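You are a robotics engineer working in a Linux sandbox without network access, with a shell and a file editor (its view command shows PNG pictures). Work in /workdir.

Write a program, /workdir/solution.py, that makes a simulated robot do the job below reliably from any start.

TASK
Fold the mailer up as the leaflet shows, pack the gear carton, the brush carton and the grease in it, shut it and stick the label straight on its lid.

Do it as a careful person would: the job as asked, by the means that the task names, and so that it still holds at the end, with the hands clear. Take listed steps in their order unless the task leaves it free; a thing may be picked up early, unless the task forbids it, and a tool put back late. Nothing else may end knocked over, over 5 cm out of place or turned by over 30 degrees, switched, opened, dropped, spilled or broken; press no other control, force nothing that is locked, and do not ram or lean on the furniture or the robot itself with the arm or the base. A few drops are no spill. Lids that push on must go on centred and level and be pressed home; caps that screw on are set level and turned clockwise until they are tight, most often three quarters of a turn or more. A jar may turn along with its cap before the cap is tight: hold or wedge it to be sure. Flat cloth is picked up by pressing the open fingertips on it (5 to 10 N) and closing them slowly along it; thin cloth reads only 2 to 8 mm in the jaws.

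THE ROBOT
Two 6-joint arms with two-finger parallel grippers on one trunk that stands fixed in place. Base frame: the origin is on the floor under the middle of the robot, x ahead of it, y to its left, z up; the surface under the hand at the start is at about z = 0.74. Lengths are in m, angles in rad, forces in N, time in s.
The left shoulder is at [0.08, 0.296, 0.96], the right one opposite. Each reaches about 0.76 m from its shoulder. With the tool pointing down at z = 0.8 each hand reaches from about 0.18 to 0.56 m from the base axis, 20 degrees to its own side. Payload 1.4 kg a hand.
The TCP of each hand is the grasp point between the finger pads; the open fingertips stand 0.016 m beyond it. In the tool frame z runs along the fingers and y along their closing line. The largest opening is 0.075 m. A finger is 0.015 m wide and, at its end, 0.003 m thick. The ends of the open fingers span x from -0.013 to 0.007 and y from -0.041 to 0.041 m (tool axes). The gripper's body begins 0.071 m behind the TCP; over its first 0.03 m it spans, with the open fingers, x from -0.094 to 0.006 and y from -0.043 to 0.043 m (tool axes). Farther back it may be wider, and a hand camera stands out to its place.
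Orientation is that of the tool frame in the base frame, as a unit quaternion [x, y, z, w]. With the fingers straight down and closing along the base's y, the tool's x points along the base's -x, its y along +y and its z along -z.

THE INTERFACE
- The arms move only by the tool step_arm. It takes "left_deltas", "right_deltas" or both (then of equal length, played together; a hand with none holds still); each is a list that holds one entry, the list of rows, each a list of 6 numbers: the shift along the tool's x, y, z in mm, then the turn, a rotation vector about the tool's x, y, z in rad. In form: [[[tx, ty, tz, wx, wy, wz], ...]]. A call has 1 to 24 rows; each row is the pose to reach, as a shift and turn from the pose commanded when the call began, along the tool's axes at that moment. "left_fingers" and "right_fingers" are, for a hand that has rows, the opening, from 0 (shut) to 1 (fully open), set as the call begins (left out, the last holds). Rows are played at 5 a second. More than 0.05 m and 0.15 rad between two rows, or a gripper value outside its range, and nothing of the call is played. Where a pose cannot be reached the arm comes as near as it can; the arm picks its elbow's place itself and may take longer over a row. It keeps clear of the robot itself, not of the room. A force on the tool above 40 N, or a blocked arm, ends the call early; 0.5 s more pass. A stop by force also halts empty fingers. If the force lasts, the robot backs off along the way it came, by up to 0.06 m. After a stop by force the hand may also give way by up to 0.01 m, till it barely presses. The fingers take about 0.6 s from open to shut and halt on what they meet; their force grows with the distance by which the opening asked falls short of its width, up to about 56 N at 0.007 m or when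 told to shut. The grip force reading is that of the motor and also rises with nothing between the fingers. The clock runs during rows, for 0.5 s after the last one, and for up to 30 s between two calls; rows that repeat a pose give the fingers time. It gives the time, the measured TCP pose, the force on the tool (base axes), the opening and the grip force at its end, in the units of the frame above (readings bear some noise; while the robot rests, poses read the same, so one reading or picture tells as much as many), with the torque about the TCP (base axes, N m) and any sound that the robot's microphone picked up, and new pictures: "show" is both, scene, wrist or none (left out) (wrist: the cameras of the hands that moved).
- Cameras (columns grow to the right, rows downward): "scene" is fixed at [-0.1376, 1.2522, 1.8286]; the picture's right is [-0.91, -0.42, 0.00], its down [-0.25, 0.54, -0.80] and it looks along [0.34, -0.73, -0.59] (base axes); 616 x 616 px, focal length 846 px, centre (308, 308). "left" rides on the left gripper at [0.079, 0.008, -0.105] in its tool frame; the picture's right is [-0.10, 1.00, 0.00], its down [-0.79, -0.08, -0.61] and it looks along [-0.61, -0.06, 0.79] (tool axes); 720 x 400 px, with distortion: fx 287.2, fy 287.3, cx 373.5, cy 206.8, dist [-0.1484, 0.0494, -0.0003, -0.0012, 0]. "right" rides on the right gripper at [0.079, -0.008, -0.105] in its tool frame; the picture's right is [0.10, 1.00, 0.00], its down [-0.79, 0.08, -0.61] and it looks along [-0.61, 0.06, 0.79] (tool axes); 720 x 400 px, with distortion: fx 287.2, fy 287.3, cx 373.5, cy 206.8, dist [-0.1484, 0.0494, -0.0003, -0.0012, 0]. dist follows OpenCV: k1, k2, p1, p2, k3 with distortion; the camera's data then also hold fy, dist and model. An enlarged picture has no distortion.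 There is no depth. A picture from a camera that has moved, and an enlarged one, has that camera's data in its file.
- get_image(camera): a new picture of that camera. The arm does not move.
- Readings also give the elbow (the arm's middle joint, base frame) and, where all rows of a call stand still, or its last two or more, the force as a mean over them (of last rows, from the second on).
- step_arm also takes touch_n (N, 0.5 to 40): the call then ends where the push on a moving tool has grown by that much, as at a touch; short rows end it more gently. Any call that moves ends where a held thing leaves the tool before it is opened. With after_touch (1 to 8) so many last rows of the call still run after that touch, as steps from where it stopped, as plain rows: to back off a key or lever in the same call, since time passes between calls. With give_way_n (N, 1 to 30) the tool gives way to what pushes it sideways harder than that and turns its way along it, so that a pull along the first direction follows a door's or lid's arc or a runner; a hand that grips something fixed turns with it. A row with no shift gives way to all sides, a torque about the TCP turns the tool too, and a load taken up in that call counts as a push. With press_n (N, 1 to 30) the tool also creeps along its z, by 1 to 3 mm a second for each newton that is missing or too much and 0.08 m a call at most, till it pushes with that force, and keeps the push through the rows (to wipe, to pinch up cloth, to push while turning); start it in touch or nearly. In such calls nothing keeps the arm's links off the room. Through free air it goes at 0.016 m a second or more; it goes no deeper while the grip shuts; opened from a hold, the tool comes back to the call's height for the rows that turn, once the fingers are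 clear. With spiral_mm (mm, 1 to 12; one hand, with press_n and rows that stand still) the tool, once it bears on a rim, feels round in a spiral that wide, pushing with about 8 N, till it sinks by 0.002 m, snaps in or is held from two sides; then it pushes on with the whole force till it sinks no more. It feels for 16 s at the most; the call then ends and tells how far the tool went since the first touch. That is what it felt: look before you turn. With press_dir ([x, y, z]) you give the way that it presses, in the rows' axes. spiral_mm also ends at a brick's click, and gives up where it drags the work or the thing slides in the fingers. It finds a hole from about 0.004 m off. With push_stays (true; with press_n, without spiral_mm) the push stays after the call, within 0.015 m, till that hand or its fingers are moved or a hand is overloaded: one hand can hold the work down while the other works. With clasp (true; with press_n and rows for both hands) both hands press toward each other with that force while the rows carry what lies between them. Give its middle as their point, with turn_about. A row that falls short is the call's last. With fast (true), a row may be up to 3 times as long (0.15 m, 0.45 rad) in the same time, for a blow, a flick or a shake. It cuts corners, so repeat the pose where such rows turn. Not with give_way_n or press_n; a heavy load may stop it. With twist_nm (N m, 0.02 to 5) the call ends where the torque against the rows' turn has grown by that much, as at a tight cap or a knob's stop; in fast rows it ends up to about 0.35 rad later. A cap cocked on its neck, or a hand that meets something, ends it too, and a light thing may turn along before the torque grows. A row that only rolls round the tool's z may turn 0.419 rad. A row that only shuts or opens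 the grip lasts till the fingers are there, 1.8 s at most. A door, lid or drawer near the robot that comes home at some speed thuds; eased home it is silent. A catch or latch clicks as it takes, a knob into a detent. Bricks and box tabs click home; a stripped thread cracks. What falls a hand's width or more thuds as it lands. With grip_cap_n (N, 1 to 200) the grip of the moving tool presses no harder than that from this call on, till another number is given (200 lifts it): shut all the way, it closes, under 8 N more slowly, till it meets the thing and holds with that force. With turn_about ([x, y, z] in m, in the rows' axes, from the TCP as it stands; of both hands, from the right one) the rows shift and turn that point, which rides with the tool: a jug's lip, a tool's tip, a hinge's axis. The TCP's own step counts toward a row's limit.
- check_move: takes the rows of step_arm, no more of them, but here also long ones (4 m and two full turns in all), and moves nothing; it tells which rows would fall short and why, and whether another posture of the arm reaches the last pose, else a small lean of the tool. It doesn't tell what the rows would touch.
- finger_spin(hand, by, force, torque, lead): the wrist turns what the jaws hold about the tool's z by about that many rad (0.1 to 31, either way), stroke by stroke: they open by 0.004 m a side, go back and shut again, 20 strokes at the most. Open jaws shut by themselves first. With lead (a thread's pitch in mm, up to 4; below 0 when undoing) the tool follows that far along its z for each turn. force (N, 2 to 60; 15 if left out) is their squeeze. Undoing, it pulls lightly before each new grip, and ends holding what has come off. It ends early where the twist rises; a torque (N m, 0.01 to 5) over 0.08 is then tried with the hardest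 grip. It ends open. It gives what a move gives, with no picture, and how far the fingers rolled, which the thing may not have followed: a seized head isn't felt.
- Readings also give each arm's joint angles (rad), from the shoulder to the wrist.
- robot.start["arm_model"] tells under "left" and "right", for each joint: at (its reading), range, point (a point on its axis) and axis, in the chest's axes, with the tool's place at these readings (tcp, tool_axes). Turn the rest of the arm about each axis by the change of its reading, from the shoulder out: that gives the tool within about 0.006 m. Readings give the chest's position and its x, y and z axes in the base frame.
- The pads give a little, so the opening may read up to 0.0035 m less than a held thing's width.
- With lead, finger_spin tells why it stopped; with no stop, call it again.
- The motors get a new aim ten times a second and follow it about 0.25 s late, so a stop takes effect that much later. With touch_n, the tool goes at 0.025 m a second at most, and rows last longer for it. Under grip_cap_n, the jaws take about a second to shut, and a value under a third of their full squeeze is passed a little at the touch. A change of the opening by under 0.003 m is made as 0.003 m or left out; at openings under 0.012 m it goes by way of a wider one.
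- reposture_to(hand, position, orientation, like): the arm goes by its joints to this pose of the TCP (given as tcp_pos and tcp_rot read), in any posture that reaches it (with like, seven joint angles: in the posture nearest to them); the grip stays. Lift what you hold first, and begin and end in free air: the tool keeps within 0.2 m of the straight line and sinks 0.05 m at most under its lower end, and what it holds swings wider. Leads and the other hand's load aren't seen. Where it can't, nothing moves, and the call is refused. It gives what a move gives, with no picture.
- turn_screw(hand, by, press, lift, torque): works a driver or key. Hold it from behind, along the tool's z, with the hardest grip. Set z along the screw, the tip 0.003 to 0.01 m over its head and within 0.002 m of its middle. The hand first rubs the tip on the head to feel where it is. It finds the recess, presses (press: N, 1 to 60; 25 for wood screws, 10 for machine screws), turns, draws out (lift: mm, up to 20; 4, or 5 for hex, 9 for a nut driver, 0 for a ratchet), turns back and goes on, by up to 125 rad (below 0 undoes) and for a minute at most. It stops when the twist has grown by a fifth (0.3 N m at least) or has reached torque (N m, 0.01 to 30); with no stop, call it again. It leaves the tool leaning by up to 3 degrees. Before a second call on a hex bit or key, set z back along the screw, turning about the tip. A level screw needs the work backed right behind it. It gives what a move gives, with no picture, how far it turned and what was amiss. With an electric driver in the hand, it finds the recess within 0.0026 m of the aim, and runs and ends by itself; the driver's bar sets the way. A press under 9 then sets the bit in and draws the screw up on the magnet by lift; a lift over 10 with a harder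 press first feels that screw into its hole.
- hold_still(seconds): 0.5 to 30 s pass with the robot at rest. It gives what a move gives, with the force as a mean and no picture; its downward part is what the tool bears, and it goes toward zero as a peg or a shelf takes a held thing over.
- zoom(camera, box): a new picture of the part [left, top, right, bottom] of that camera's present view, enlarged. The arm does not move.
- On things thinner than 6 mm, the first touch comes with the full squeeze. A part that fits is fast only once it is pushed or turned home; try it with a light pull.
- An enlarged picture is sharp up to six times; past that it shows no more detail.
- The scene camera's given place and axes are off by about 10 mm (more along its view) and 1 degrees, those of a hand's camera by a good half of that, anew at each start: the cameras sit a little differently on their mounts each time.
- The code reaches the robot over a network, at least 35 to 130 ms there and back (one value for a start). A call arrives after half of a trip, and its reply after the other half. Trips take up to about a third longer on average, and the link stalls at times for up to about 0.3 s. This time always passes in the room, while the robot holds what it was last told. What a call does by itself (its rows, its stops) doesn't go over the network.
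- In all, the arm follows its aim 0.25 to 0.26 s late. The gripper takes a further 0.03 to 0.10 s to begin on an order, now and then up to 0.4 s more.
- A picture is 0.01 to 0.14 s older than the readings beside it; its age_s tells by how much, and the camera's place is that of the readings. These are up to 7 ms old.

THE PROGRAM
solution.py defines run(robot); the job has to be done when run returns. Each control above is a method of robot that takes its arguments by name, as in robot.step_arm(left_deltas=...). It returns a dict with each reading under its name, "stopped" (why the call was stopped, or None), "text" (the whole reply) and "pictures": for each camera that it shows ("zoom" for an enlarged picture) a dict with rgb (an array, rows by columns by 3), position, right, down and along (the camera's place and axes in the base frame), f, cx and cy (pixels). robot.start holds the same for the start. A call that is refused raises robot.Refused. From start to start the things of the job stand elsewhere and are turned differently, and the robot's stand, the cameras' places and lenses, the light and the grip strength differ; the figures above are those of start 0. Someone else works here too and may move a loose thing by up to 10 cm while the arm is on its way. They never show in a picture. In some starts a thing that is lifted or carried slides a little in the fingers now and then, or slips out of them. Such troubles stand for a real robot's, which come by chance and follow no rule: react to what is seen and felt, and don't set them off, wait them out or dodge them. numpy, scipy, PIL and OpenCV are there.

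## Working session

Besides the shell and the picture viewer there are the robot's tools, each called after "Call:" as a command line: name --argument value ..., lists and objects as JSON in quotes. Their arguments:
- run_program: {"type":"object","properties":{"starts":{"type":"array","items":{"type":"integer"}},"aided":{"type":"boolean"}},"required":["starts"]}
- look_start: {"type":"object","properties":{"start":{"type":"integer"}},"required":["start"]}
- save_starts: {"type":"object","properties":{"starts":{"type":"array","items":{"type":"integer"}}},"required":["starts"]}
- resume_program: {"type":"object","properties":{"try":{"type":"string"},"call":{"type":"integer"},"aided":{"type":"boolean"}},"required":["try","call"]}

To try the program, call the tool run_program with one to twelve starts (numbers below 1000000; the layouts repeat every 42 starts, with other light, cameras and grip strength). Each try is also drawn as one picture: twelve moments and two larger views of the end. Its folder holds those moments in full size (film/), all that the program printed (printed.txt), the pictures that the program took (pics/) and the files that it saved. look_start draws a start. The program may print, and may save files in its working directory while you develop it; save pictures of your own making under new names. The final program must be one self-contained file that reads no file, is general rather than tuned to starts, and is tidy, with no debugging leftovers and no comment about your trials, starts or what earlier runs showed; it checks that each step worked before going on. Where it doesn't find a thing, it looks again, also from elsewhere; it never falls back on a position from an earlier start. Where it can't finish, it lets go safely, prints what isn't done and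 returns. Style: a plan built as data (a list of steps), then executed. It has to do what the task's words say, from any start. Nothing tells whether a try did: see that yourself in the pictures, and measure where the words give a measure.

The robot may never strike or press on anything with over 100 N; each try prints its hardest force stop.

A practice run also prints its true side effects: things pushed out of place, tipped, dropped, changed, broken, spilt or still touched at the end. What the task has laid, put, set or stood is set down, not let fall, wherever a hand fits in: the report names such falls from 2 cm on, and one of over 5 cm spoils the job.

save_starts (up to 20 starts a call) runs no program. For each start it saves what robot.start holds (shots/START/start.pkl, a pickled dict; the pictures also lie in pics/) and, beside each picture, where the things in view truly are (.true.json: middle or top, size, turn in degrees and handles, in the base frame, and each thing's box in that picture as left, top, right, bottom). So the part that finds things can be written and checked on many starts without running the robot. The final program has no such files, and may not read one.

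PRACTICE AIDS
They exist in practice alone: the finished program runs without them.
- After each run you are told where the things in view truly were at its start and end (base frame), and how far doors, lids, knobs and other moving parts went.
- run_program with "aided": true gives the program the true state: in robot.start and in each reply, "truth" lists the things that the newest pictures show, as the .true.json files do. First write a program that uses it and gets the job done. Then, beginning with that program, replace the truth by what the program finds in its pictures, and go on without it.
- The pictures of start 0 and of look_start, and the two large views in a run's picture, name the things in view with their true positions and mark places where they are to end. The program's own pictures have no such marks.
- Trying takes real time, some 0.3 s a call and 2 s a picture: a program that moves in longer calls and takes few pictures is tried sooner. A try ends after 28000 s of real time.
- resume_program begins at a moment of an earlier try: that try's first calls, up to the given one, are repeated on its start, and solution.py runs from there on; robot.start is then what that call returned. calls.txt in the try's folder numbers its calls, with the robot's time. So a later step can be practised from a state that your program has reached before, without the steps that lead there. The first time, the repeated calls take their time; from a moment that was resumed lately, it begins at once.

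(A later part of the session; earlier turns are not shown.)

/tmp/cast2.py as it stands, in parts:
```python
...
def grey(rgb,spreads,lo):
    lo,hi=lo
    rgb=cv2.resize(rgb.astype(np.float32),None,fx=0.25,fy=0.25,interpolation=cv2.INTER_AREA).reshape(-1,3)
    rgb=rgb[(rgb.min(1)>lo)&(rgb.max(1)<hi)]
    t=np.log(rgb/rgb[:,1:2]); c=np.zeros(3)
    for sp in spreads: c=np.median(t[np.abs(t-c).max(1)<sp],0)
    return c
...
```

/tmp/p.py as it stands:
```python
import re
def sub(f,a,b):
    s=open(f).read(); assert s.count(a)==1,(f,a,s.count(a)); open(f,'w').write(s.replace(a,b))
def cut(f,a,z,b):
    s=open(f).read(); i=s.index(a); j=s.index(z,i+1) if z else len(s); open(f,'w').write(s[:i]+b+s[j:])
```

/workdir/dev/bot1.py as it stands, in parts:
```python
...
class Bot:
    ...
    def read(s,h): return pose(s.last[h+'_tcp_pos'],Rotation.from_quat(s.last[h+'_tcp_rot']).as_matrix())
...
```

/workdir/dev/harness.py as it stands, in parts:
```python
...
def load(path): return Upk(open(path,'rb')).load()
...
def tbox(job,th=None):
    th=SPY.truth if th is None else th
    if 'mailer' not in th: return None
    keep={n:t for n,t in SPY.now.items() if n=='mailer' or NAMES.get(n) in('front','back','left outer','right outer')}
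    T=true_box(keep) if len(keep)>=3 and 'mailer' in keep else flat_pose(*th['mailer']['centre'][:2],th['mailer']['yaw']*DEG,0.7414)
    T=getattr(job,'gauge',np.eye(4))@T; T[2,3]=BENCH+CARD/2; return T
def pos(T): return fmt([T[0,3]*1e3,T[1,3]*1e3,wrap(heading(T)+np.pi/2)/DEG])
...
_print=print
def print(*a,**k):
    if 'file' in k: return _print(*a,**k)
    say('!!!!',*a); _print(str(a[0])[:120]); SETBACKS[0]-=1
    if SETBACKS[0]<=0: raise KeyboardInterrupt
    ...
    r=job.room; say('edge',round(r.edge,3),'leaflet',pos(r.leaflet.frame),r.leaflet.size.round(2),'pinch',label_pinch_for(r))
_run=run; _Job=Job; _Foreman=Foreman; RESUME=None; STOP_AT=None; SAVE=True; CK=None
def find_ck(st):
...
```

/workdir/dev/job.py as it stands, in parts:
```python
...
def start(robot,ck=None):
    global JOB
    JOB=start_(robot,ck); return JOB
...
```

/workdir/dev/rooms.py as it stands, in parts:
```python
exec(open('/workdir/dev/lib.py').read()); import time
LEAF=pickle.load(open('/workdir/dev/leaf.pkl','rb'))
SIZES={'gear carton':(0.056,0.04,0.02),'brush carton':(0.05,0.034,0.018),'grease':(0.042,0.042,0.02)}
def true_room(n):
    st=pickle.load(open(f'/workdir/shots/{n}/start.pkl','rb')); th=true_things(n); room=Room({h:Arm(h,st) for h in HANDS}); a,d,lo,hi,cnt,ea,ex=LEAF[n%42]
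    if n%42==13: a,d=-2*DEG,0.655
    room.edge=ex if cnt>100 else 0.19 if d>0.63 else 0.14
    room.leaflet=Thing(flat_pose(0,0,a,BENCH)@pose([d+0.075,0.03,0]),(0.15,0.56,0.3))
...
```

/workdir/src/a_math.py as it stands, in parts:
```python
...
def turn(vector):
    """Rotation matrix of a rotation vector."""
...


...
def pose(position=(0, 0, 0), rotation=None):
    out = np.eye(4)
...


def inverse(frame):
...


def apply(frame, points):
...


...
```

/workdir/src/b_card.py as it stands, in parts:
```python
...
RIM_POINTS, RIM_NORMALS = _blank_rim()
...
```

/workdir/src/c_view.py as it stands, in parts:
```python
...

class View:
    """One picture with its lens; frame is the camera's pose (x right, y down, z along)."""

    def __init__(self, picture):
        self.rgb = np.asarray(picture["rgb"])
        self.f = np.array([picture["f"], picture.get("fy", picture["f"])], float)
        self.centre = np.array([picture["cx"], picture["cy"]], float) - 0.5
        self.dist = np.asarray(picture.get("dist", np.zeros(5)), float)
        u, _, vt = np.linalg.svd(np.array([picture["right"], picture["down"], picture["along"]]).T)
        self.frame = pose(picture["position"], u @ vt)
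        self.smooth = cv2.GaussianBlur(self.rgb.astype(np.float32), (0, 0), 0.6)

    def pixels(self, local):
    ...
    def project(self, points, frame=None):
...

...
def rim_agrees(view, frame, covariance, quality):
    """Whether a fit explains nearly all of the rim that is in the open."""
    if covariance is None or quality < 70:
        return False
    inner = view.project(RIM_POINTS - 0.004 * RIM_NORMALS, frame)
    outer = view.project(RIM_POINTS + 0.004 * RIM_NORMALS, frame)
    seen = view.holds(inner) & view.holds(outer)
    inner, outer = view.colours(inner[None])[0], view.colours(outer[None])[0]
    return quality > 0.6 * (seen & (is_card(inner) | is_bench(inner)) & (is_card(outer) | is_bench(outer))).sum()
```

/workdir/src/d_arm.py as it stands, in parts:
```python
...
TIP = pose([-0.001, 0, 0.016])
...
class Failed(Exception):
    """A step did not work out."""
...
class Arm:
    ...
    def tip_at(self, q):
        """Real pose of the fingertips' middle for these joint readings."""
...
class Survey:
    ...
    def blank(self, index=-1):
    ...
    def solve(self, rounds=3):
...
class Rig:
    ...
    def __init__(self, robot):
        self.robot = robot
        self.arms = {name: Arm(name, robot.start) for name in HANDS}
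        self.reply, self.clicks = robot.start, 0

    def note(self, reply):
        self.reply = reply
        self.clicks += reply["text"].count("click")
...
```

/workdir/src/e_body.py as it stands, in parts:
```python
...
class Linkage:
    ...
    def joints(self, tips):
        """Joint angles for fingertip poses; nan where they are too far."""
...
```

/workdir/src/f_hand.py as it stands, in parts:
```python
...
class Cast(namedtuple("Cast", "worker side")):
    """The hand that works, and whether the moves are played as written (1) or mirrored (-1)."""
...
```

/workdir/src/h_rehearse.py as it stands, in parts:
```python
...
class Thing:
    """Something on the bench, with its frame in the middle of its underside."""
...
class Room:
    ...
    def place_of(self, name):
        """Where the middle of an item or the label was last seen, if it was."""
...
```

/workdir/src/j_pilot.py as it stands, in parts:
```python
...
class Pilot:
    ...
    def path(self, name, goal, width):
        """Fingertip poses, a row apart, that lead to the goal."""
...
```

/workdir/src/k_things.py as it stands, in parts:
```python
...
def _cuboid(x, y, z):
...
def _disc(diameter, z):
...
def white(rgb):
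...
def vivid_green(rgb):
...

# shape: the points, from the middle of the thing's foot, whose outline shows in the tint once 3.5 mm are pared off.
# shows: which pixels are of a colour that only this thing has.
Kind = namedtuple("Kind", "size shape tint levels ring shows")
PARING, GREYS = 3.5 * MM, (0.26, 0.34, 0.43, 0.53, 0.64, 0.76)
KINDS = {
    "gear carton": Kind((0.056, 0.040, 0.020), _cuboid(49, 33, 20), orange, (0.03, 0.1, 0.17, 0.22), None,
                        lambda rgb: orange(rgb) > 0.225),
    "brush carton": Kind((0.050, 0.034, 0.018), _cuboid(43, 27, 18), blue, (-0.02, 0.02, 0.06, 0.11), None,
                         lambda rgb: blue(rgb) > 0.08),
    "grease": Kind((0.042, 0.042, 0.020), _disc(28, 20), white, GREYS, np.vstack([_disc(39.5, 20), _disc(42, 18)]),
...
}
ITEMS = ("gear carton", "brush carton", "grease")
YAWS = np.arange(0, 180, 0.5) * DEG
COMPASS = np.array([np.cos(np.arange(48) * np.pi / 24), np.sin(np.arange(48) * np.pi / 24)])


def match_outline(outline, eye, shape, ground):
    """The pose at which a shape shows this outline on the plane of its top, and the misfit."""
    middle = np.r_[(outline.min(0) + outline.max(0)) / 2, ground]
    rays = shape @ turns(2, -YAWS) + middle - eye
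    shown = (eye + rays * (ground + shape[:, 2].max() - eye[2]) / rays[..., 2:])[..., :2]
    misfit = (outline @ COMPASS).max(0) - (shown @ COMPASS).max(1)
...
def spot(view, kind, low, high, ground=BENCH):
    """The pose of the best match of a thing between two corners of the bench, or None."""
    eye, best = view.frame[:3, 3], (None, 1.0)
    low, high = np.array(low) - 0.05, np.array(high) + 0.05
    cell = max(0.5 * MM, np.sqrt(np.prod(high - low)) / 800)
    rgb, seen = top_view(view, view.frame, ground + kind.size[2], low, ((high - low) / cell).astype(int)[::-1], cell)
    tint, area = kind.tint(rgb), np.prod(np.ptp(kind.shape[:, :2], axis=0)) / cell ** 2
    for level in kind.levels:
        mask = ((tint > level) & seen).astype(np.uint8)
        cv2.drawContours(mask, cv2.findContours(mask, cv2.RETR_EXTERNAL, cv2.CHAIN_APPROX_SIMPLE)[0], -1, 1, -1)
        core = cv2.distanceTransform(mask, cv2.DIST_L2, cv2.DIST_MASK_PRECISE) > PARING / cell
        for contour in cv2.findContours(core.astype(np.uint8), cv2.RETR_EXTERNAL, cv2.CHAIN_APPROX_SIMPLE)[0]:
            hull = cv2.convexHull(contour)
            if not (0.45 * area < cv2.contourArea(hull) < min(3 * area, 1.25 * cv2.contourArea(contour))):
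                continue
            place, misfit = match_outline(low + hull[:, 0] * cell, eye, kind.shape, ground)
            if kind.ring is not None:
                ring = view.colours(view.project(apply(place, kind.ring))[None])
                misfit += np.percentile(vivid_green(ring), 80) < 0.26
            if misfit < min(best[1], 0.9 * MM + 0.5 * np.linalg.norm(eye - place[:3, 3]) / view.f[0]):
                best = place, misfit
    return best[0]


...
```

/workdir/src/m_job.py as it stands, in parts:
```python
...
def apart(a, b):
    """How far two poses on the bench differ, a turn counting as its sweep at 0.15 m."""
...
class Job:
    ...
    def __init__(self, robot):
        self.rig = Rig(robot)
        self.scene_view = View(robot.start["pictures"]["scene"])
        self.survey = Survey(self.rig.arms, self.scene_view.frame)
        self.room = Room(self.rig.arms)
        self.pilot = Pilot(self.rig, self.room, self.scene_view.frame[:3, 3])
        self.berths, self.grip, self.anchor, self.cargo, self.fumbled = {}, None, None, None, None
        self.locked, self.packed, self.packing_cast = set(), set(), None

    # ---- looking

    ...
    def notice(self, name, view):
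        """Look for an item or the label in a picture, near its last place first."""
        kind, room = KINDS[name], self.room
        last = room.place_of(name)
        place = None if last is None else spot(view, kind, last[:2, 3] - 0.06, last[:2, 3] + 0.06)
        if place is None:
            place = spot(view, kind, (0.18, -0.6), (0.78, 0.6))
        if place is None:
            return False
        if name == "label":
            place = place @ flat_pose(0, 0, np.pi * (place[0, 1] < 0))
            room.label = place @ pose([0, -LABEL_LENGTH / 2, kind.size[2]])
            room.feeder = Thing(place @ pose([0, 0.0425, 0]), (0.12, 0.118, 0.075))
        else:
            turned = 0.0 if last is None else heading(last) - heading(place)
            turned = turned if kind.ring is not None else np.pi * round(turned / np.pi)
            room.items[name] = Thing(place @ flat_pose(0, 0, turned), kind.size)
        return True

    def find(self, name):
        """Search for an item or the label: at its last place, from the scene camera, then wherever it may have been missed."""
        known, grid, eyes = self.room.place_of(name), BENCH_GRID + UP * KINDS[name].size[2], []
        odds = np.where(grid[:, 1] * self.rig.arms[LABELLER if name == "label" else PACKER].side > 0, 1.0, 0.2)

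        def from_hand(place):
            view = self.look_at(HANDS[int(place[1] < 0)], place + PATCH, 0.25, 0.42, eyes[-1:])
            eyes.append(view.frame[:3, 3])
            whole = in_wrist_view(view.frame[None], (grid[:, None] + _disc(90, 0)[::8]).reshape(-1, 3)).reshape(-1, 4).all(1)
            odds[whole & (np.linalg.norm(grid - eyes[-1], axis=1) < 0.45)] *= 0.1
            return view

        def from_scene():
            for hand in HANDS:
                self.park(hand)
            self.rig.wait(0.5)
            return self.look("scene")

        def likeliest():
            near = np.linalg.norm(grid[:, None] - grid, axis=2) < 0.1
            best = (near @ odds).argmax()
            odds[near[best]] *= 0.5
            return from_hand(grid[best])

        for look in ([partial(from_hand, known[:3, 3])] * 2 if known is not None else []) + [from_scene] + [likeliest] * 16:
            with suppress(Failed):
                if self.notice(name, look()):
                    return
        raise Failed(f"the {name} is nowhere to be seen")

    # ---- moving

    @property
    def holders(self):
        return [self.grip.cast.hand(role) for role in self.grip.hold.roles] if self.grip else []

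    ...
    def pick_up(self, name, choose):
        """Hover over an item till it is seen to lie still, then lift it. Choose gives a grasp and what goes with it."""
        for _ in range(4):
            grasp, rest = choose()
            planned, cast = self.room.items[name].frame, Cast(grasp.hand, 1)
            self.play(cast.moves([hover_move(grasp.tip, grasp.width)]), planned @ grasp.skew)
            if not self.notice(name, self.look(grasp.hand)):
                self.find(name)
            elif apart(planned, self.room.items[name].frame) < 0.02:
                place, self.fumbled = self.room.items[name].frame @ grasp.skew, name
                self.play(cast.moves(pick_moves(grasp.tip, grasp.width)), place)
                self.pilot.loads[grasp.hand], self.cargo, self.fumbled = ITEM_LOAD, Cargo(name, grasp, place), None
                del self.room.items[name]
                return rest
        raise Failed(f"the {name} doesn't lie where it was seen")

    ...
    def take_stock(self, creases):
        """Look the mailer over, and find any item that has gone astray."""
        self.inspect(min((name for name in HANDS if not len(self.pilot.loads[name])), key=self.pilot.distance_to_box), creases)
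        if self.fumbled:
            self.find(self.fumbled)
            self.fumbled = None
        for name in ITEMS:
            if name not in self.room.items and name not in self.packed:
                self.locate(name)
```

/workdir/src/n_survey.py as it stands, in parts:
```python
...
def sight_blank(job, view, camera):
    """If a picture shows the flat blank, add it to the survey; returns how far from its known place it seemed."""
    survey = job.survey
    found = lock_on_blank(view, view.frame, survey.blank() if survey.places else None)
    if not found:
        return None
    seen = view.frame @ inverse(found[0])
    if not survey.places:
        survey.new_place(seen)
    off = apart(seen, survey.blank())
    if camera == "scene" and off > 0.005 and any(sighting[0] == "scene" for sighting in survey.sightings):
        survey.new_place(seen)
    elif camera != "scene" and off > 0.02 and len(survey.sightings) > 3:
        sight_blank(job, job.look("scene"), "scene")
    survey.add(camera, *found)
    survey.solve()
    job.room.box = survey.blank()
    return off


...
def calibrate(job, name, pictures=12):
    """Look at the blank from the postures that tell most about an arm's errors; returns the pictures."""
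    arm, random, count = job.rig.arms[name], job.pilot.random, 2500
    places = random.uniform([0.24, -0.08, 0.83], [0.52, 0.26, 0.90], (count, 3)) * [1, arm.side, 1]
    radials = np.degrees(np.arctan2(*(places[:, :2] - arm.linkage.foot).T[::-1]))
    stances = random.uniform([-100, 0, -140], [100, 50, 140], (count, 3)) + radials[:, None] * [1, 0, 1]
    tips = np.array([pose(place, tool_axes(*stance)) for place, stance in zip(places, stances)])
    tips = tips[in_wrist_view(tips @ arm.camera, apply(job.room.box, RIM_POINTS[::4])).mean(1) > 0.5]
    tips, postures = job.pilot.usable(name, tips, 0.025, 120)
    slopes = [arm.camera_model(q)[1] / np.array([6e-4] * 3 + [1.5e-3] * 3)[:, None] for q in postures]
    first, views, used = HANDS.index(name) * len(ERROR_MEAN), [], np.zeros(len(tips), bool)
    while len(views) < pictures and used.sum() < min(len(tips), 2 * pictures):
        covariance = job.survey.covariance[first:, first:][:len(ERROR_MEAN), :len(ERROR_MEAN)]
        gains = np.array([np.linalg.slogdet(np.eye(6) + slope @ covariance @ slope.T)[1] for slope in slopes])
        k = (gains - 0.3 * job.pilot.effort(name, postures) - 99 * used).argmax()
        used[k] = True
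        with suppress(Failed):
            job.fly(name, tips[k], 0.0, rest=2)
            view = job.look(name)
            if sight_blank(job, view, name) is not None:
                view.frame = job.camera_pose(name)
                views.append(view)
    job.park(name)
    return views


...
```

View /tmp/a.png

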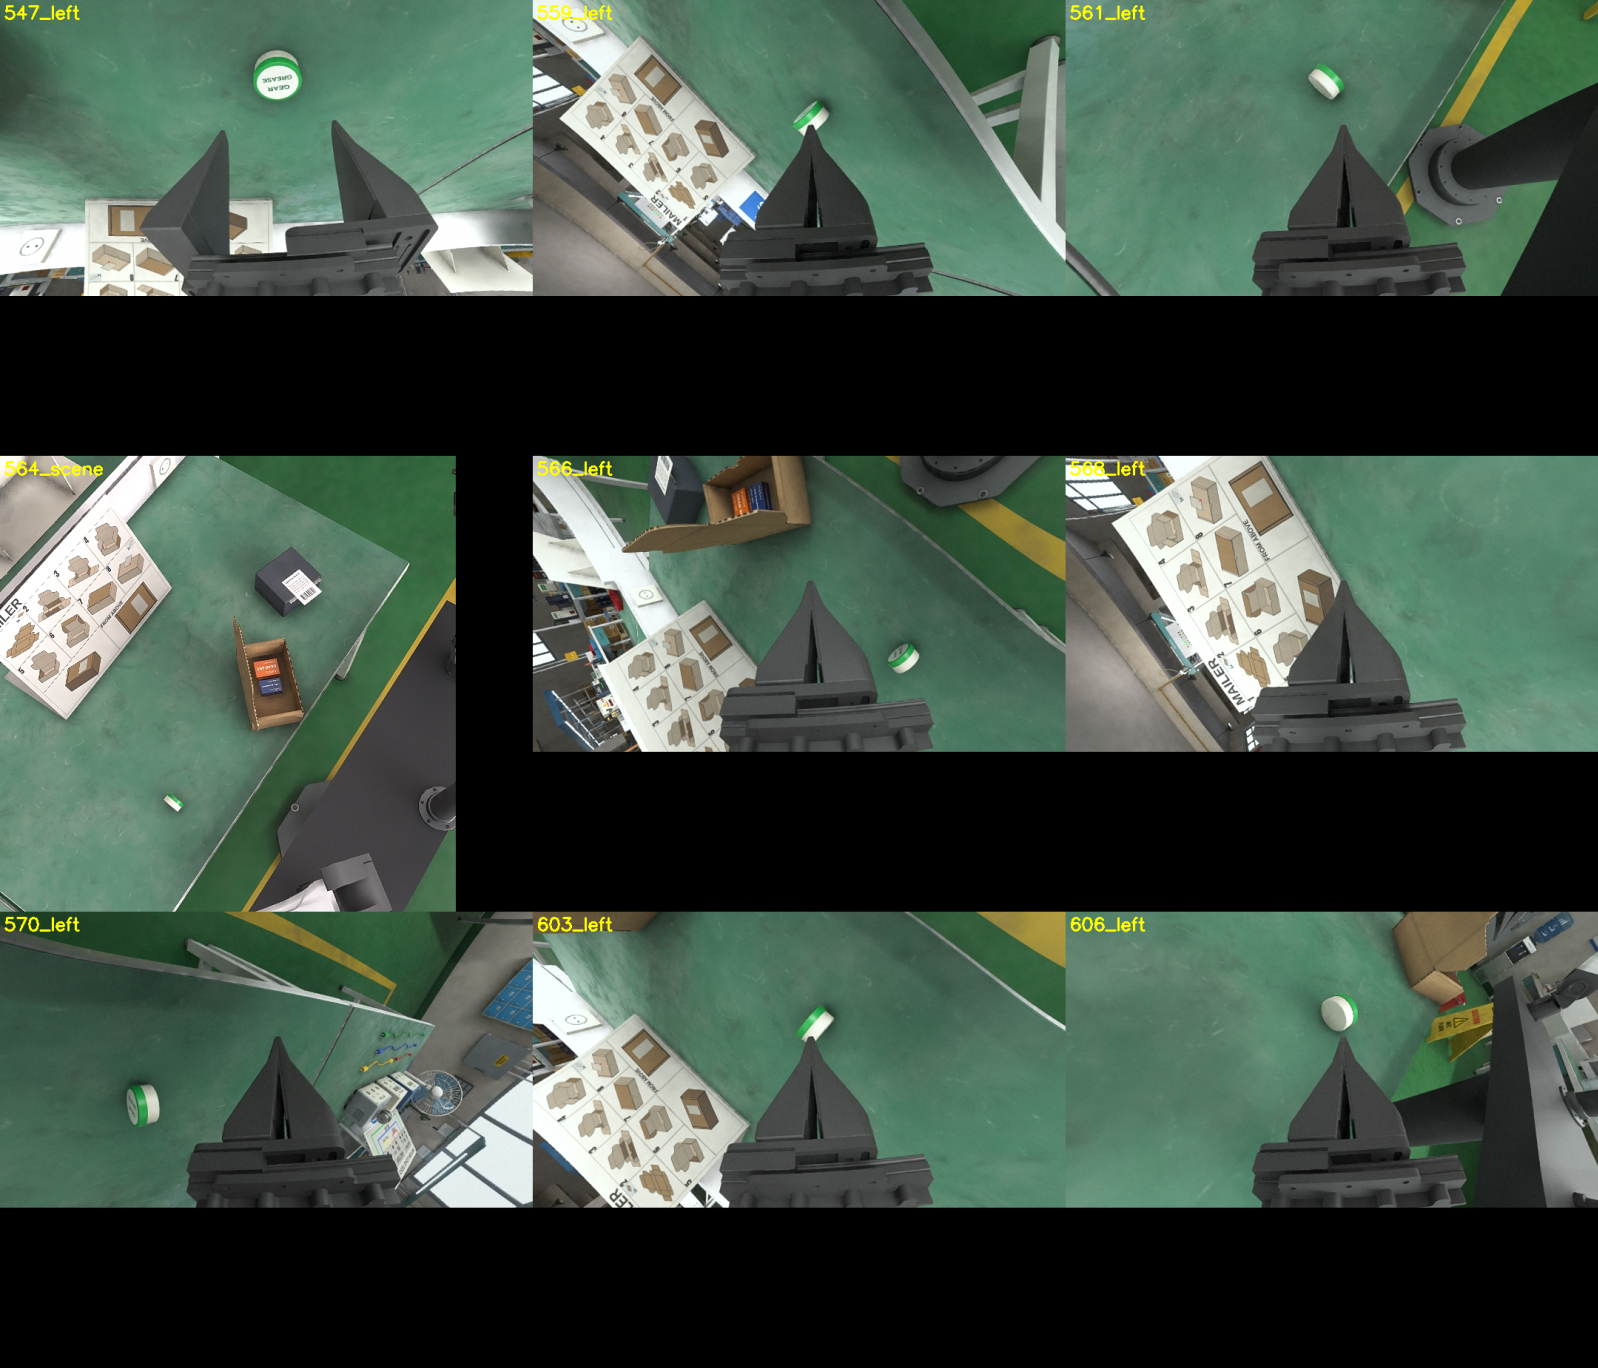

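```bash
cd /workdir; grep -n 'View(' src/*.py; grep -n '\.rgb\b' src/*.py; grep -n 'KINDS' src/*.py; python3 - <<'E'
exec(open('/tmp/p.py').read())
sub('src/c_view.py','''class View:
    """One picture with its lens; frame is the camera's pose (x right, y down, z along)."""

    def __init__(self, picture):
''','''CARD_COLOUR, GREY_COLOUR = (1.21, 1, 0.77), (1.035, 1, 1)


def white_balance(picture):
    """Gains that take a camera's colour cast out, judged by the card or, if too little of it shows, by what is grey."""
    rgb = cv2.resize(np.float32(picture["rgb"]), None, fx=0.25, fy=0.25, interpolation=cv2.INTER_AREA).reshape(-1, 3)
    rgb = rgb[(rgb.min(1) > 50) & (rgb.max(1) < 245)]
    for colour in (CARD_COLOUR, GREY_COLOUR):
        casts, cast = np.log(rgb / rgb[:, 1:2] / colour), np.zeros(3)
        for spread in (0.2, 0.12, 0.08, 0.08):
            near = casts[np.abs(casts - cast).max(1) < spread]
            cast = np.median(near, 0) if len(near) else cast
        if len(near) > 250:
            return np.exp(-cast)
    return np.ones(3)


class View:
    """One picture with its lens; frame is the camera's pose (x right, y down, z along)."""

    def __init__(self, picture, gains=1.0):
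''')
E
cat > /tmp/cast3.py <<'E'
import glob,pickle
for f in sorted(glob.glob('/workdir/src/[abc]_*.py')): exec(open(f).read())
rows=pickle.load(open('/tmp/cast.pkl','rb'))
seen={}
for d in sorted(glob.glob('/workdir/runs/0[789]*_start*')):
    s=int(d.split('start')[1])
    if len(glob.glob(d+'/pics/*.png'))>60 and glob.glob(d+'/pics/000_left.png'): seen[s]=d
ims={(s,cam):cv2.imread(f'{seen[s]}/pics/000_{cam}.png')[...,::-1] for s,cam,*_ in rows}
for cams in(('left','right'),('scene',)):
    R=[r for r in rows if r[1] in cams]; C=np.log(np.array([r[2]/r[2][1] for r in R])); G=np.log([white_balance({'rgb':ims[r[0],r[1]]}) for r in R])
    D=(C+G)[:,::2]; k=np.abs(D-D.mean(0)).max(1).argsort()[::-1][:6]
    print(cams,np.exp(D.mean(0)).round(3),D.std(0).round(3),[(R[i][0],R[i][1],np.exp(D[i]).round(2).tolist()) for i in k])
E
python3 /tmp/cast3.py
```

```text
src/d_arm.py:38:        self.mount = inverse(self.read) @ View(start["pictures"][name]).frame
src/d_arm.py:240:        return View(self.robot.get_image(camera=camera)["pictures"][camera])
src/d_arm.py:243:        return View(self.robot.zoom(camera=camera, box=[int(v) for v in box])["pictures"]["zoom"])
src/m_job.py:21:        self.scene_view = View(robot.start["pictures"]["scene"])
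src/n_survey.py:27:    views = {camera: View(picture) for camera, picture in job.rig.robot.start["pictures"].items()}
src/c_view.py:9:        self.rgb = np.asarray(picture["rgb"])
src/c_view.py:15:        self.smooth = cv2.GaussianBlur(self.rgb.astype(np.float32), (0, 0), 0.6)
src/c_view.py:39:        rows, columns = self.rgb.shape[:2]
src/m_job.py:40:        side = self.scene_view.rgb.shape[0]
src/k_things.py:33:KINDS = {
src/m_job.py:102:        kind, room = KINDS[name], self.room
src/m_job.py:121:        known, grid, eyes = self.room.place_of(name), BENCH_GRID + UP * KINDS[name].size[2], []
src/m_job.py:289:        self.room.items[name] = Thing(place, KINDS[name].size)
src/m_job.py:301:            if KINDS[name].shows(view.colours(view.project(inside)[None])).sum() > 18:
src/n_survey.py:84:    missing = [name for name in KINDS if not any(job.notice(name, view) for view in reversed(views))]
src/o_plan.py:93:        return put_moves(hand_at(side * self.x, -4, 9, (90, PACK_PITCH, 0)), KINDS[self.item].size[0], 72)
src/o_plan.py:188:        kind, box = KINDS["label"], job.room.box
('left', 'right') [1.21  0.763] [0.032 0.054] [(120, 'left', [1.43, 0.59]), (4, 'left', [1.4, 0.59]), (126, 'left', [1.41, 0.6]), (10, 'left', [1.41, 0.6]), (17, 'left', [1.39, 0.6]), (130, 'right', [1.35, 0.61])]
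('scene',) [1.235 0.735] [0.056 0.101] [(20, 'scene', [1.42, 0.51]), (69, 'scene', [1.41, 0.59]), (0, 'scene', [1.38, 0.6]), (29, 'scene', [1.4, 0.6]), (120, 'scene', [1.38, 0.6]), (8, 'scene', [1.37, 0.6])]
```

```bash
cd /workdir; python3 - <<'E'
exec(open('/tmp/p.py').read())
cut('src/c_view.py','CARD_COLOUR, GREY_COLOUR','class View:','''CARD_COLOUR, GREY_COLOUR = np.array([1.21, 1, 0.77]), np.array([1.035, 1, 1])


def colour_cast(colours, proper):
    """By what factors red, green and blue are off in those of these colours that are about the proper one."""
    colours = colours[(colours.min(1) > 50) & (colours.max(1) < 245)]
    casts, cast = np.log(colours / colours[:, 1:2] / proper), np.zeros(3)
    for spread in (0.2, 0.12, 0.08, 0.08):
        near = casts[np.abs(casts - cast).max(1) < spread]
        cast = np.median(near, 0) if len(near) > 60 else cast
    return np.exp(cast)


''')
sub('src/c_view.py','''def __init__(self, picture, gains=1.0):
        self.rgb = np.asarray(picture["rgb"])
''','''def __init__(self, picture, cast=1.0):
        self.rgb, self.cast = np.float32(picture["rgb"] / cast).clip(0, 255), cast
''')
sub('src/c_view.py','cv2.GaussianBlur(self.rgb.astype(np.float32), (0, 0), 0.6)','cv2.GaussianBlur(self.rgb, (0, 0), 0.6)')
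sub('src/d_arm.py','''        self.reply, self.clicks = robot.start, 0
''','''        self.reply, self.clicks = robot.start, 0
        self.casts = {camera: colour_cast(View(picture).smooth[::3, ::3].reshape(-1, 3), GREY_COLOUR)
                      for camera, picture in robot.start["pictures"].items()}
''')
sub('src/d_arm.py','["pictures"][camera])\n\n    def zoom','["pictures"][camera], self.casts[camera])\n\n    def zoom')
sub('src/d_arm.py','["pictures"]["zoom"])','["pictures"]["zoom"], self.casts[camera])')
sub('src/n_survey.py','{camera: View(picture) for camera, picture','{camera: View(picture, job.rig.casts[camera]) for camera, picture')
sub('src/n_survey.py','''    """If a picture shows the flat blank, add it to the survey; returns how far from its known place it seemed."""''',
'''    """If a picture shows the flat blank, learn its camera's cast and add it to the survey; returns whether it did."""''')
sub('src/n_survey.py','''        return None
    seen = view.frame @ inverse(found[0])
''','''        return False
    card = view.colours(view.project(RIM_POINTS - 0.008 * RIM_NORMALS, found[0])[None])[0]
    job.rig.casts[camera] = view.cast * colour_cast(card, CARD_COLOUR)
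    seen = view.frame @ inverse(found[0])
''')
sub('src/n_survey.py','''    job.room.box = survey.blank()
    return off
''','''    job.room.box = survey.blank()
    return True
''')
sub('src/n_survey.py','if sight_blank(job, view, name) is not None:','if sight_blank(job, view, name):')

# stances
sub('src/k_things.py','''# shape: the points''','''def tin(rgb):
    return np.maximum(white(rgb), vivid_green(rgb) > 0.28)


# shape: the points''')
sub('src/k_things.py','''# shows: which pixels''','''# ring: points at some of which the tin's green lid shows. shows: which pixels''')
sub('src/k_things.py','''ITEMS = ("gear carton", "brush carton", "grease")
''','''ITEMS = ("gear carton", "brush carton", "grease")
ON_EDGE = pose([0, 0.01, 0.021], turn([np.pi / 2, 0, 0]))
TUMBLED = {
    "gear carton": [KINDS["gear carton"]._replace(size=(0.056, 0.020, 0.040), shape=_cuboid(49, 13, 40))],
    "brush carton": [KINDS["brush carton"]._replace(size=(0.050, 0.018, 0.034), shape=_cuboid(43, 11, 34))],
    "grease": [Kind((0.042, 0.020, 0.042), apply(ON_EDGE, np.vstack([_disc(35, 3), _disc(35, 17)])), tin, GREYS,
                    apply(ON_EDGE, np.vstack([_disc(42, z)[2:15] for z in (3, 17)])), None),
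               Kind((0.042, 0.042, 0.020), np.vstack([_disc(35, 0), _disc(33, 20)]), tin, GREYS, _disc(42, 4), None)],
}
''')
sub('src/k_things.py','0.45 * area < cv2.contourArea(hull) < min(3 * area,','0.45 * area < cv2.contourArea(hull) < min(most,')
sub('src/k_things.py','''    for level in kind.levels:
''','''    most = 3 * area * max(1, kind.size[0] / kind.size[1] - 0.5)
    for level in kind.levels:
''')
E
cat > /tmp/tum.py <<'E'
import glob,pickle,json,os,sys
exec(open('/workdir/dev/rooms.py').read()); exec(compile(open('/workdir/dev/harness.py').read(),'harness','exec'))
def views(d,lo,hi,job=None):
    casts={c:colour_cast(cv2.GaussianBlur(np.float32(cv2.imread(f'{d}/pics/000_{c}.png')[...,::-1]),(0,0),0.6)[::3,::3].reshape(-1,3),GREY_COLOUR) for c in('left','right','scene')}
    for f in sorted(glob.glob(d+'/pics/*.png')):
        n,cam=f.split('/')[-1][:-4].split('_')
        if not lo<=int(n)<=hi or cam=='zoom': continue
        j=f[:-4]+'.json'; p=json.load(open(j if os.path.exists(j) else f'{d}/pics/000_{cam}.json')); p['rgb']=cv2.imread(f)[...,::-1]
        v=View(p,casts[cam])
        if job and cam!='scene':
            a=job.rig.arms[cam]; T=v.frame@inverse(a.mount); q0=a.read_linkage.joints((T@TIP)[None])[0]; q=a.chain.solve(T,q0 if np.isfinite(q0).all() else a.q)[0]; v.frame=a.tip_at(q)@a.camera
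        elif job: v.frame=job.survey.scene
        yield n,cam,v
def test(d,name,lo,hi,job=None):
    for n,cam,v in views(d,lo,hi,job):
        r=[spot(v,k,(0.18,-0.6),(0.78,0.6)) for k in [KINDS[name]]+TUMBLED[name]]
        if any(x is not None for x in r): _print(n,cam,[None if x is None else pos(x) for x in r])
        else: _print(n,end=' ')
if __name__=='__main__':
    job=load('/workdir/runs/091_start96/ck_435.pkl')[0]
    test('/workdir/runs/091_start96','grease',545,640,job)
    test('/workdir/runs/093_start126','brush carton',100,170)
E
time python3 /tmp/tum.py
```

```text
547 left ['[413 255 152]', '[403 254 -170]', None]
556 559 561 left [None, '[413 286 -96]', None]
564 scene [None, '[414 285 -93]', None]
566 left [None, '[412 283 -95]', None]
568 570 left [None, '[411 284 -92]', None]
572 575 577 579 581 583 585 587 589 591 left [None, '[411 282 93]', None]
593 596 598 left [None, '[411 282 92]', None]
600 603 left [None, '[411 285 -100]', None]
606 left [None, '[415 287 -97]', None]
611 scene [None, '[414 285 -93]', None]
613 left [None, '[414 283 -95]', None]
615 618 620 622 624 626 628 630 632 left [None, '[414 284 -95]', None]
634 636 638 640 left [None, '[414 286 -96]', None]
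105 left ['[628 304 -134]', None]
115 left [None, '[537 410 132]']
120 scene [None, '[539 420 136]']
122 124 126 left [None, '[542 409 134]']
129 131 left [None, '[536 408 132]']
133 left [None, '[531 397 134]']
135 138 140 142 left [None, '[535 414 134]']
144 147 149 left [None, '[545 403 132]']
151 153 155 158 163 scene [None, '[539 420 136]']
165 167 left [None, '[527 399 133]']
169 left ['[544 407 131]', '[537 412 132]']
real	0m31.729s
user	0m33.521s
sys	0m3.551s
```

```bash
cd /workdir; python3 - <<'E'
exec(open('/tmp/p.py').read())
f='src/m_job.py'
sub(f,'''        self.locked, self.packed, self.packing_cast = set(), set(), None
''','''        self.locked, self.packed, self.packing_cast = set(), set(), None
        self.stances = {name: [kind] for name, kind in KINDS.items()}
''')
cut(f,'''        """Look for an item or the label in a picture''','''        if name == "label":''','''        """Look for an item or the label in a picture: first near its last place, and as it last lay."""
        room, last = self.room, self.room.place_of(name)
        near = [] if last is None else [(last[:2, 3] - 0.06, last[:2, 3] + 0.06)]
        for kind, area in product(self.stances[name], near + [((0.18, -0.6), (0.78, 0.6))]):
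            place = spot(view, kind, *area)
            if place is not None:
                break
        else:
            return False
        self.stances[name].sort(key=lambda other: other is not kind)
''')
sub(f,'turned if kind.ring is not None else','turned if kind.size[0] == kind.size[1] else')
sub(f,'''        raise Failed(f"the {name} is nowhere to be seen")
''','''        raise Failed(f"the {name} is nowhere to be seen")

    def retrieve(self, name):
        """Search for an item that was dropped or knocked, and so may lie any way up."""
        self.stances[name] = [KINDS[name]] + TUMBLED[name]
        self.find(name)
''')
sub(f,'''            planned, cast = self.room.items[name].frame, Cast(grasp.hand, 1)
''','''            planned, cast, self.fumbled = self.room.items[name], Cast(grasp.hand, 1), name
''')
sub(f,'grasp.width)]), planned @ grasp.skew)','grasp.width)]), planned.frame @ grasp.skew)')
sub(f,'''            elif apart(planned, self.room.items[name].frame) < 0.02:
                place, self.fumbled = self.room.items[name].frame @ grasp.skew, name
''','''            elif apart(planned.frame, self.room.items[name].frame) < 0.02 and np.allclose(planned.size, self.room.items[name].size):
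                place = self.room.items[name].frame @ grasp.skew
''')
sub(f,'Thing(place, KINDS[name].size)','Thing(place, self.stances[name][0].size)')
sub(f,'''                return
        self.find(name)
        if (np.abs''','''                return
        self.retrieve(name)
        if (np.abs''')
sub(f,'self.find(self.fumbled)','self.retrieve(self.fumbled)')
E
grep -n 'class Thing' -A14 src/*.py; sed -i 's/STOP_AT=None; SAVE=True/STOP_AT=None; SAVE=False/' dev/harness.py; grep -l records.pkl dev/*.py /tmp/*.py; cat dev/t50.py dev/t51.py | head -60
cat > /tmp/fp.py <<'E'
exec(open('/tmp/tum.py').read().split("if __name__")[0])
for s in sys.argv[1:]:
  d=f'/workdir/runs/093_start{s}'
  for n,cam,v in list(views(d,30,620))[::4]:
    for name in ITEMS:
        r=[spot(v,k,(0.18,-0.6),(0.78,0.6)) for k in [KINDS[name]]+TUMBLED[name]]
        if r[0] is None and any(x is not None for x in r): _print(s,n,cam,name,[None if x is None else pos(x) for x in r])
E
(timeout 100 python3 /tmp/fp.py 127 133 139 144 > /tmp/fp.txt 2>&1 &) ; timeout 5 true
```

```text
src/h_rehearse.py:32:class Thing:
src/h_rehearse.py-33-    """Something on the bench, with its frame in the middle of its underside."""
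src/h_rehearse.py-34-
src/h_rehearse.py-35-    def __init__(self, frame, size):
src/h_rehearse.py-36-        self.frame, self.size = frame, np.array(size)
src/h_rehearse.py-37-
src/h_rehearse.py-38-    @property
src/h_rehearse.py-39-    def block(self):
src/h_rehearse.py-40-        return Block(self.frame, self.size * [-0.5, -0.5, 0], self.size * [0.5, 0.5, 1])
src/h_rehearse.py-41-
src/h_rehearse.py-42-    @property
src/h_rehearse.py-43-    def outline(self):
src/h_rehearse.py-44-        corners = np.array([(-1, -1), (1, -1), (1, 1), (-1, 1)]) * self.size[:2] / 2
src/h_rehearse.py-45-        points = np.vstack([corners, _edge_samples(corners, 0.015)[0]])
src/h_rehearse.py-46-        return apply(self.frame, np.c_[points, np.zeros(len(points))])
dev/data.py
dev/harness.py
/tmp/solution_keep.py
exec(open('/workdir/dev/rooms.py').read())
print(np.allclose(hand_axes(30-90,20,-10),tool_axes(30)@turn([10*DEG,0,0])@turn([0,-20*DEG,0])),np.allclose(hand_axes(30-90,20),tool_axes(30,20,30)),hand_axes(0,20)[2,0],hand_axes(0,-20)[2,0])
for n in (15,):
    room,blank,label=true_room(n); room.box=blank; room.label=label
    print(n,{k:(v.frame[:2,3]*1e3).round().tolist()+[round(heading(v.frame)/DEG)] for k,v in room.items.items()},'blank',(blank[:2,3]*1e3).round(),round(heading(blank)/DEG),'leaf',(room.leaflet.frame[:2,3]*1e3).round(),room.edge,'feeder',(room.feeder.frame[:2,3]*1e3).round(),heading(room.feeder.frame)/DEG)
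    plan=build_plan(label_pinch_for(room)); r=Router(room,plan)
    for ph,(ways,carries) in zip(plan,r.layers):
        print(ph.title,[int((m[None]>0).sum()) for m in ways.values()],[int((m[None]>0).sum()) for m in carries.values()],[round(m[None][r.start]*1e3) for m in carries.values()])
exec(open('/workdir/dev/rooms.py').read())
for n in range(42):
    room,blank,label=true_room(n); room.box=blank; room.label=label
    out=[]
    for cast in CASTS:
      for hold in BRIDGES:
        r=rehearse(Grip(cast,hold),[],room.angles,FLOOR_CORNERS/2)
        out.append(round(r.margins(room,blank[None])[0]*1e3))
    r=rehearse(Grip(CASTS[0],BRIDGES[0]),[],room.angles,FLOOR_CORNERS/2)
    print(n,out,[round(r.footprint_margins(t,blank[None])[0]*1e3) for t in (room.feeder,room.leaflet,Stand,*room.items.values())])
```

```bash
cd /workdir; cat /tmp/fp.txt | head -60; ls old; ps aux | grep python | head; diff <(cat old/src_v11/*.py) <(cat src/*.py) | head -400
```

```text
bak1
bak2
dev_v1
e_calib.py
src_v1
src_v10
src_v11
src_v2
src_v3
src_v4
src_v5
src_v6
src_v7
src_v8
src_v9
agent    24814  0.0  0.0   7696  3260 ?        S    18:18   0:00 timeout 100 python3 /tmp/fp.py 127 133 139 144
agent    24838  0.0  0.0   4320  2684 ?        S    18:18   0:00 grep python
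252a253,265
> CARD_COLOUR, GREY_COLOUR = np.array([1.21, 1, 0.77]), np.array([1.035, 1, 1])
> 
> 
> def colour_cast(colours, proper):
>     """By what factors red, green and blue are off in those of these colours that are about the proper one."""
>     colours = colours[(colours.min(1) > 50) & (colours.max(1) < 245)]
>     casts, cast = np.log(colours / colours[:, 1:2] / proper), np.zeros(3)
>     for spread in (0.2, 0.12, 0.08, 0.08):
>         near = casts[np.abs(casts - cast).max(1) < spread]
>         cast = np.median(near, 0) if len(near) > 60 else cast
>     return np.exp(cast)
> 
> 
256,257c269,270
<     def __init__(self, picture):
<         self.rgb = np.asarray(picture["rgb"])
---
>     def __init__(self, picture, cast=1.0):
>         self.rgb, self.cast = np.float32(picture["rgb"] / cast).clip(0, 255), cast
263c276
<         self.smooth = cv2.GaussianBlur(self.rgb.astype(np.float32), (0, 0), 0.6)
---
>         self.smooth = cv2.GaussianBlur(self.rgb, (0, 0), 0.6)
631a645,646
>         self.casts = {camera: colour_cast(View(picture).smooth[::3, ::3].reshape(-1, 3), GREY_COLOUR)
>                       for camera, picture in robot.start["pictures"].items()}
641c656
<         return View(self.robot.get_image(camera=camera)["pictures"][camera])
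---
>         return View(self.robot.get_image(camera=camera)["pictures"][camera], self.casts[camera])
644c659
<         return View(self.robot.zoom(camera=camera, box=[int(v) for v in box])["pictures"]["zoom"])
---
>         return View(self.robot.zoom(camera=camera, box=[int(v) for v in box])["pictures"]["zoom"], self.casts[camera])
2133a2149,2152
> def tin(rgb):
>     return np.maximum(white(rgb), vivid_green(rgb) > 0.28)
> 
> 
2135c2154
< # shows: which pixels are of a colour that only this thing has.
---
> # ring: points at some of which the tin's green lid shows. shows: which pixels are of a colour that only this thing has.
2147a2167,2174
> ON_EDGE = pose([0, 0.01, 0.021], turn([np.pi / 2, 0, 0]))
> TUMBLED = {
>     "gear carton": [KINDS["gear carton"]._replace(size=(0.056, 0.020, 0.040), shape=_cuboid(49, 13, 40))],
>     "brush carton": [KINDS["brush carton"]._replace(size=(0.050, 0.018, 0.034), shape=_cuboid(43, 11, 34))],
>     "grease": [Kind((0.042, 0.020, 0.042), apply(ON_EDGE, np.vstack([_disc(35, 3), _disc(35, 17)])), tin, GREYS,
>                     apply(ON_EDGE, np.vstack([_disc(42, z)[2:15] for z in (3, 17)])), None),
>                Kind((0.042, 0.042, 0.020), np.vstack([_disc(35, 0), _disc(33, 20)]), tin, GREYS, _disc(42, 4), None)],
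> }
2171a2199
>     most = 3 * area * max(1, kind.size[0] / kind.size[1] - 0.5)
2178c2206
<             if not (0.45 * area < cv2.contourArea(hull) < min(3 * area, 1.25 * cv2.contourArea(contour))):
---
>             if not (0.45 * area < cv2.contourArea(hull) < min(most, 1.25 * cv2.contourArea(contour))):
2467a2496
>         self.stances = {name: [kind] for name, kind in KINDS.items()}
2542,2548c2571,2578
<         """Look for an item or the label in a picture, near its last place first."""
<         kind, room = KINDS[name], self.room
<         last = room.place_of(name)
<         place = None if last is None else spot(view, kind, last[:2, 3] - 0.06, last[:2, 3] + 0.06)
<         if place is None:
<             place = spot(view, kind, (0.18, -0.6), (0.78, 0.6))
<         if place is None:
---
>         """Look for an item or the label in a picture: first near its last place, and as it last lay."""
>         room, last = self.room, self.room.place_of(name)
>         near = [] if last is None else [(last[:2, 3] - 0.06, last[:2, 3] + 0.06)]
>         for kind, area in product(self.stances[name], near + [((0.18, -0.6), (0.78, 0.6))]):
>             place = spot(view, kind, *area)
>             if place is not None:
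>                 break
>         else:
2549a2580
>         self.stances[name].sort(key=lambda other: other is not kind)
2556c2587
<             turned = turned if kind.ring is not None else np.pi * round(turned / np.pi)
---
>             turned = turned if kind.size[0] == kind.size[1] else np.pi * round(turned / np.pi)
2589a2621,2625
>     def retrieve(self, name):
>         """Search for an item that was dropped or knocked, and so may lie any way up."""
>         self.stances[name] = [KINDS[name]] + TUMBLED[name]
>         self.find(name)
> 
2711,2712c2747,2748
<             planned, cast = self.room.items[name].frame, Cast(grasp.hand, 1)
<             self.play(cast.moves([hover_move(grasp.tip, grasp.width)]), planned @ grasp.skew)
---
>             planned, cast, self.fumbled = self.room.items[name], Cast(grasp.hand, 1), name
>             self.play(cast.moves([hover_move(grasp.tip, grasp.width)]), planned.frame @ grasp.skew)
2715,2716c2751,2752
<             elif apart(planned, self.room.items[name].frame) < 0.02:
<                 place, self.fumbled = self.room.items[name].frame @ grasp.skew, name
---
>             elif apart(planned.frame, self.room.items[name].frame) < 0.02 and np.allclose(planned.size, self.room.items[name].size):
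>                 place = self.room.items[name].frame @ grasp.skew
2730c2766
<         self.room.items[name] = Thing(place, KINDS[name].size)
---
>         self.room.items[name] = Thing(place, self.stances[name][0].size)
2745c2781
<         self.find(name)
---
>         self.retrieve(name)
2792c2828
<             self.find(self.fumbled)
---
>             self.retrieve(self.fumbled)
2802c2838
<     """If a picture shows the flat blank, add it to the survey; returns how far from its known place it seemed."""
---
>     """If a picture shows the flat blank, learn its camera's cast and add it to the survey; returns whether it did."""
2806c2842,2844
<         return None
---
>         return False
>     card = view.colours(view.project(RIM_POINTS - 0.008 * RIM_NORMALS, found[0])[None])[0]
>     job.rig.casts[camera] = view.cast * colour_cast(card, CARD_COLOUR)
2818c2856
<     return off
---
>     return True
2823c2861
<     views = {camera: View(picture) for camera, picture in job.rig.robot.start["pictures"].items()}
---
>     views = {camera: View(picture, job.rig.casts[camera]) for camera, picture in job.rig.robot.start["pictures"].items()}
2864c2902
<             if sight_blank(job, view, name) is not None:
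---
>             if sight_blank(job, view, name):
```

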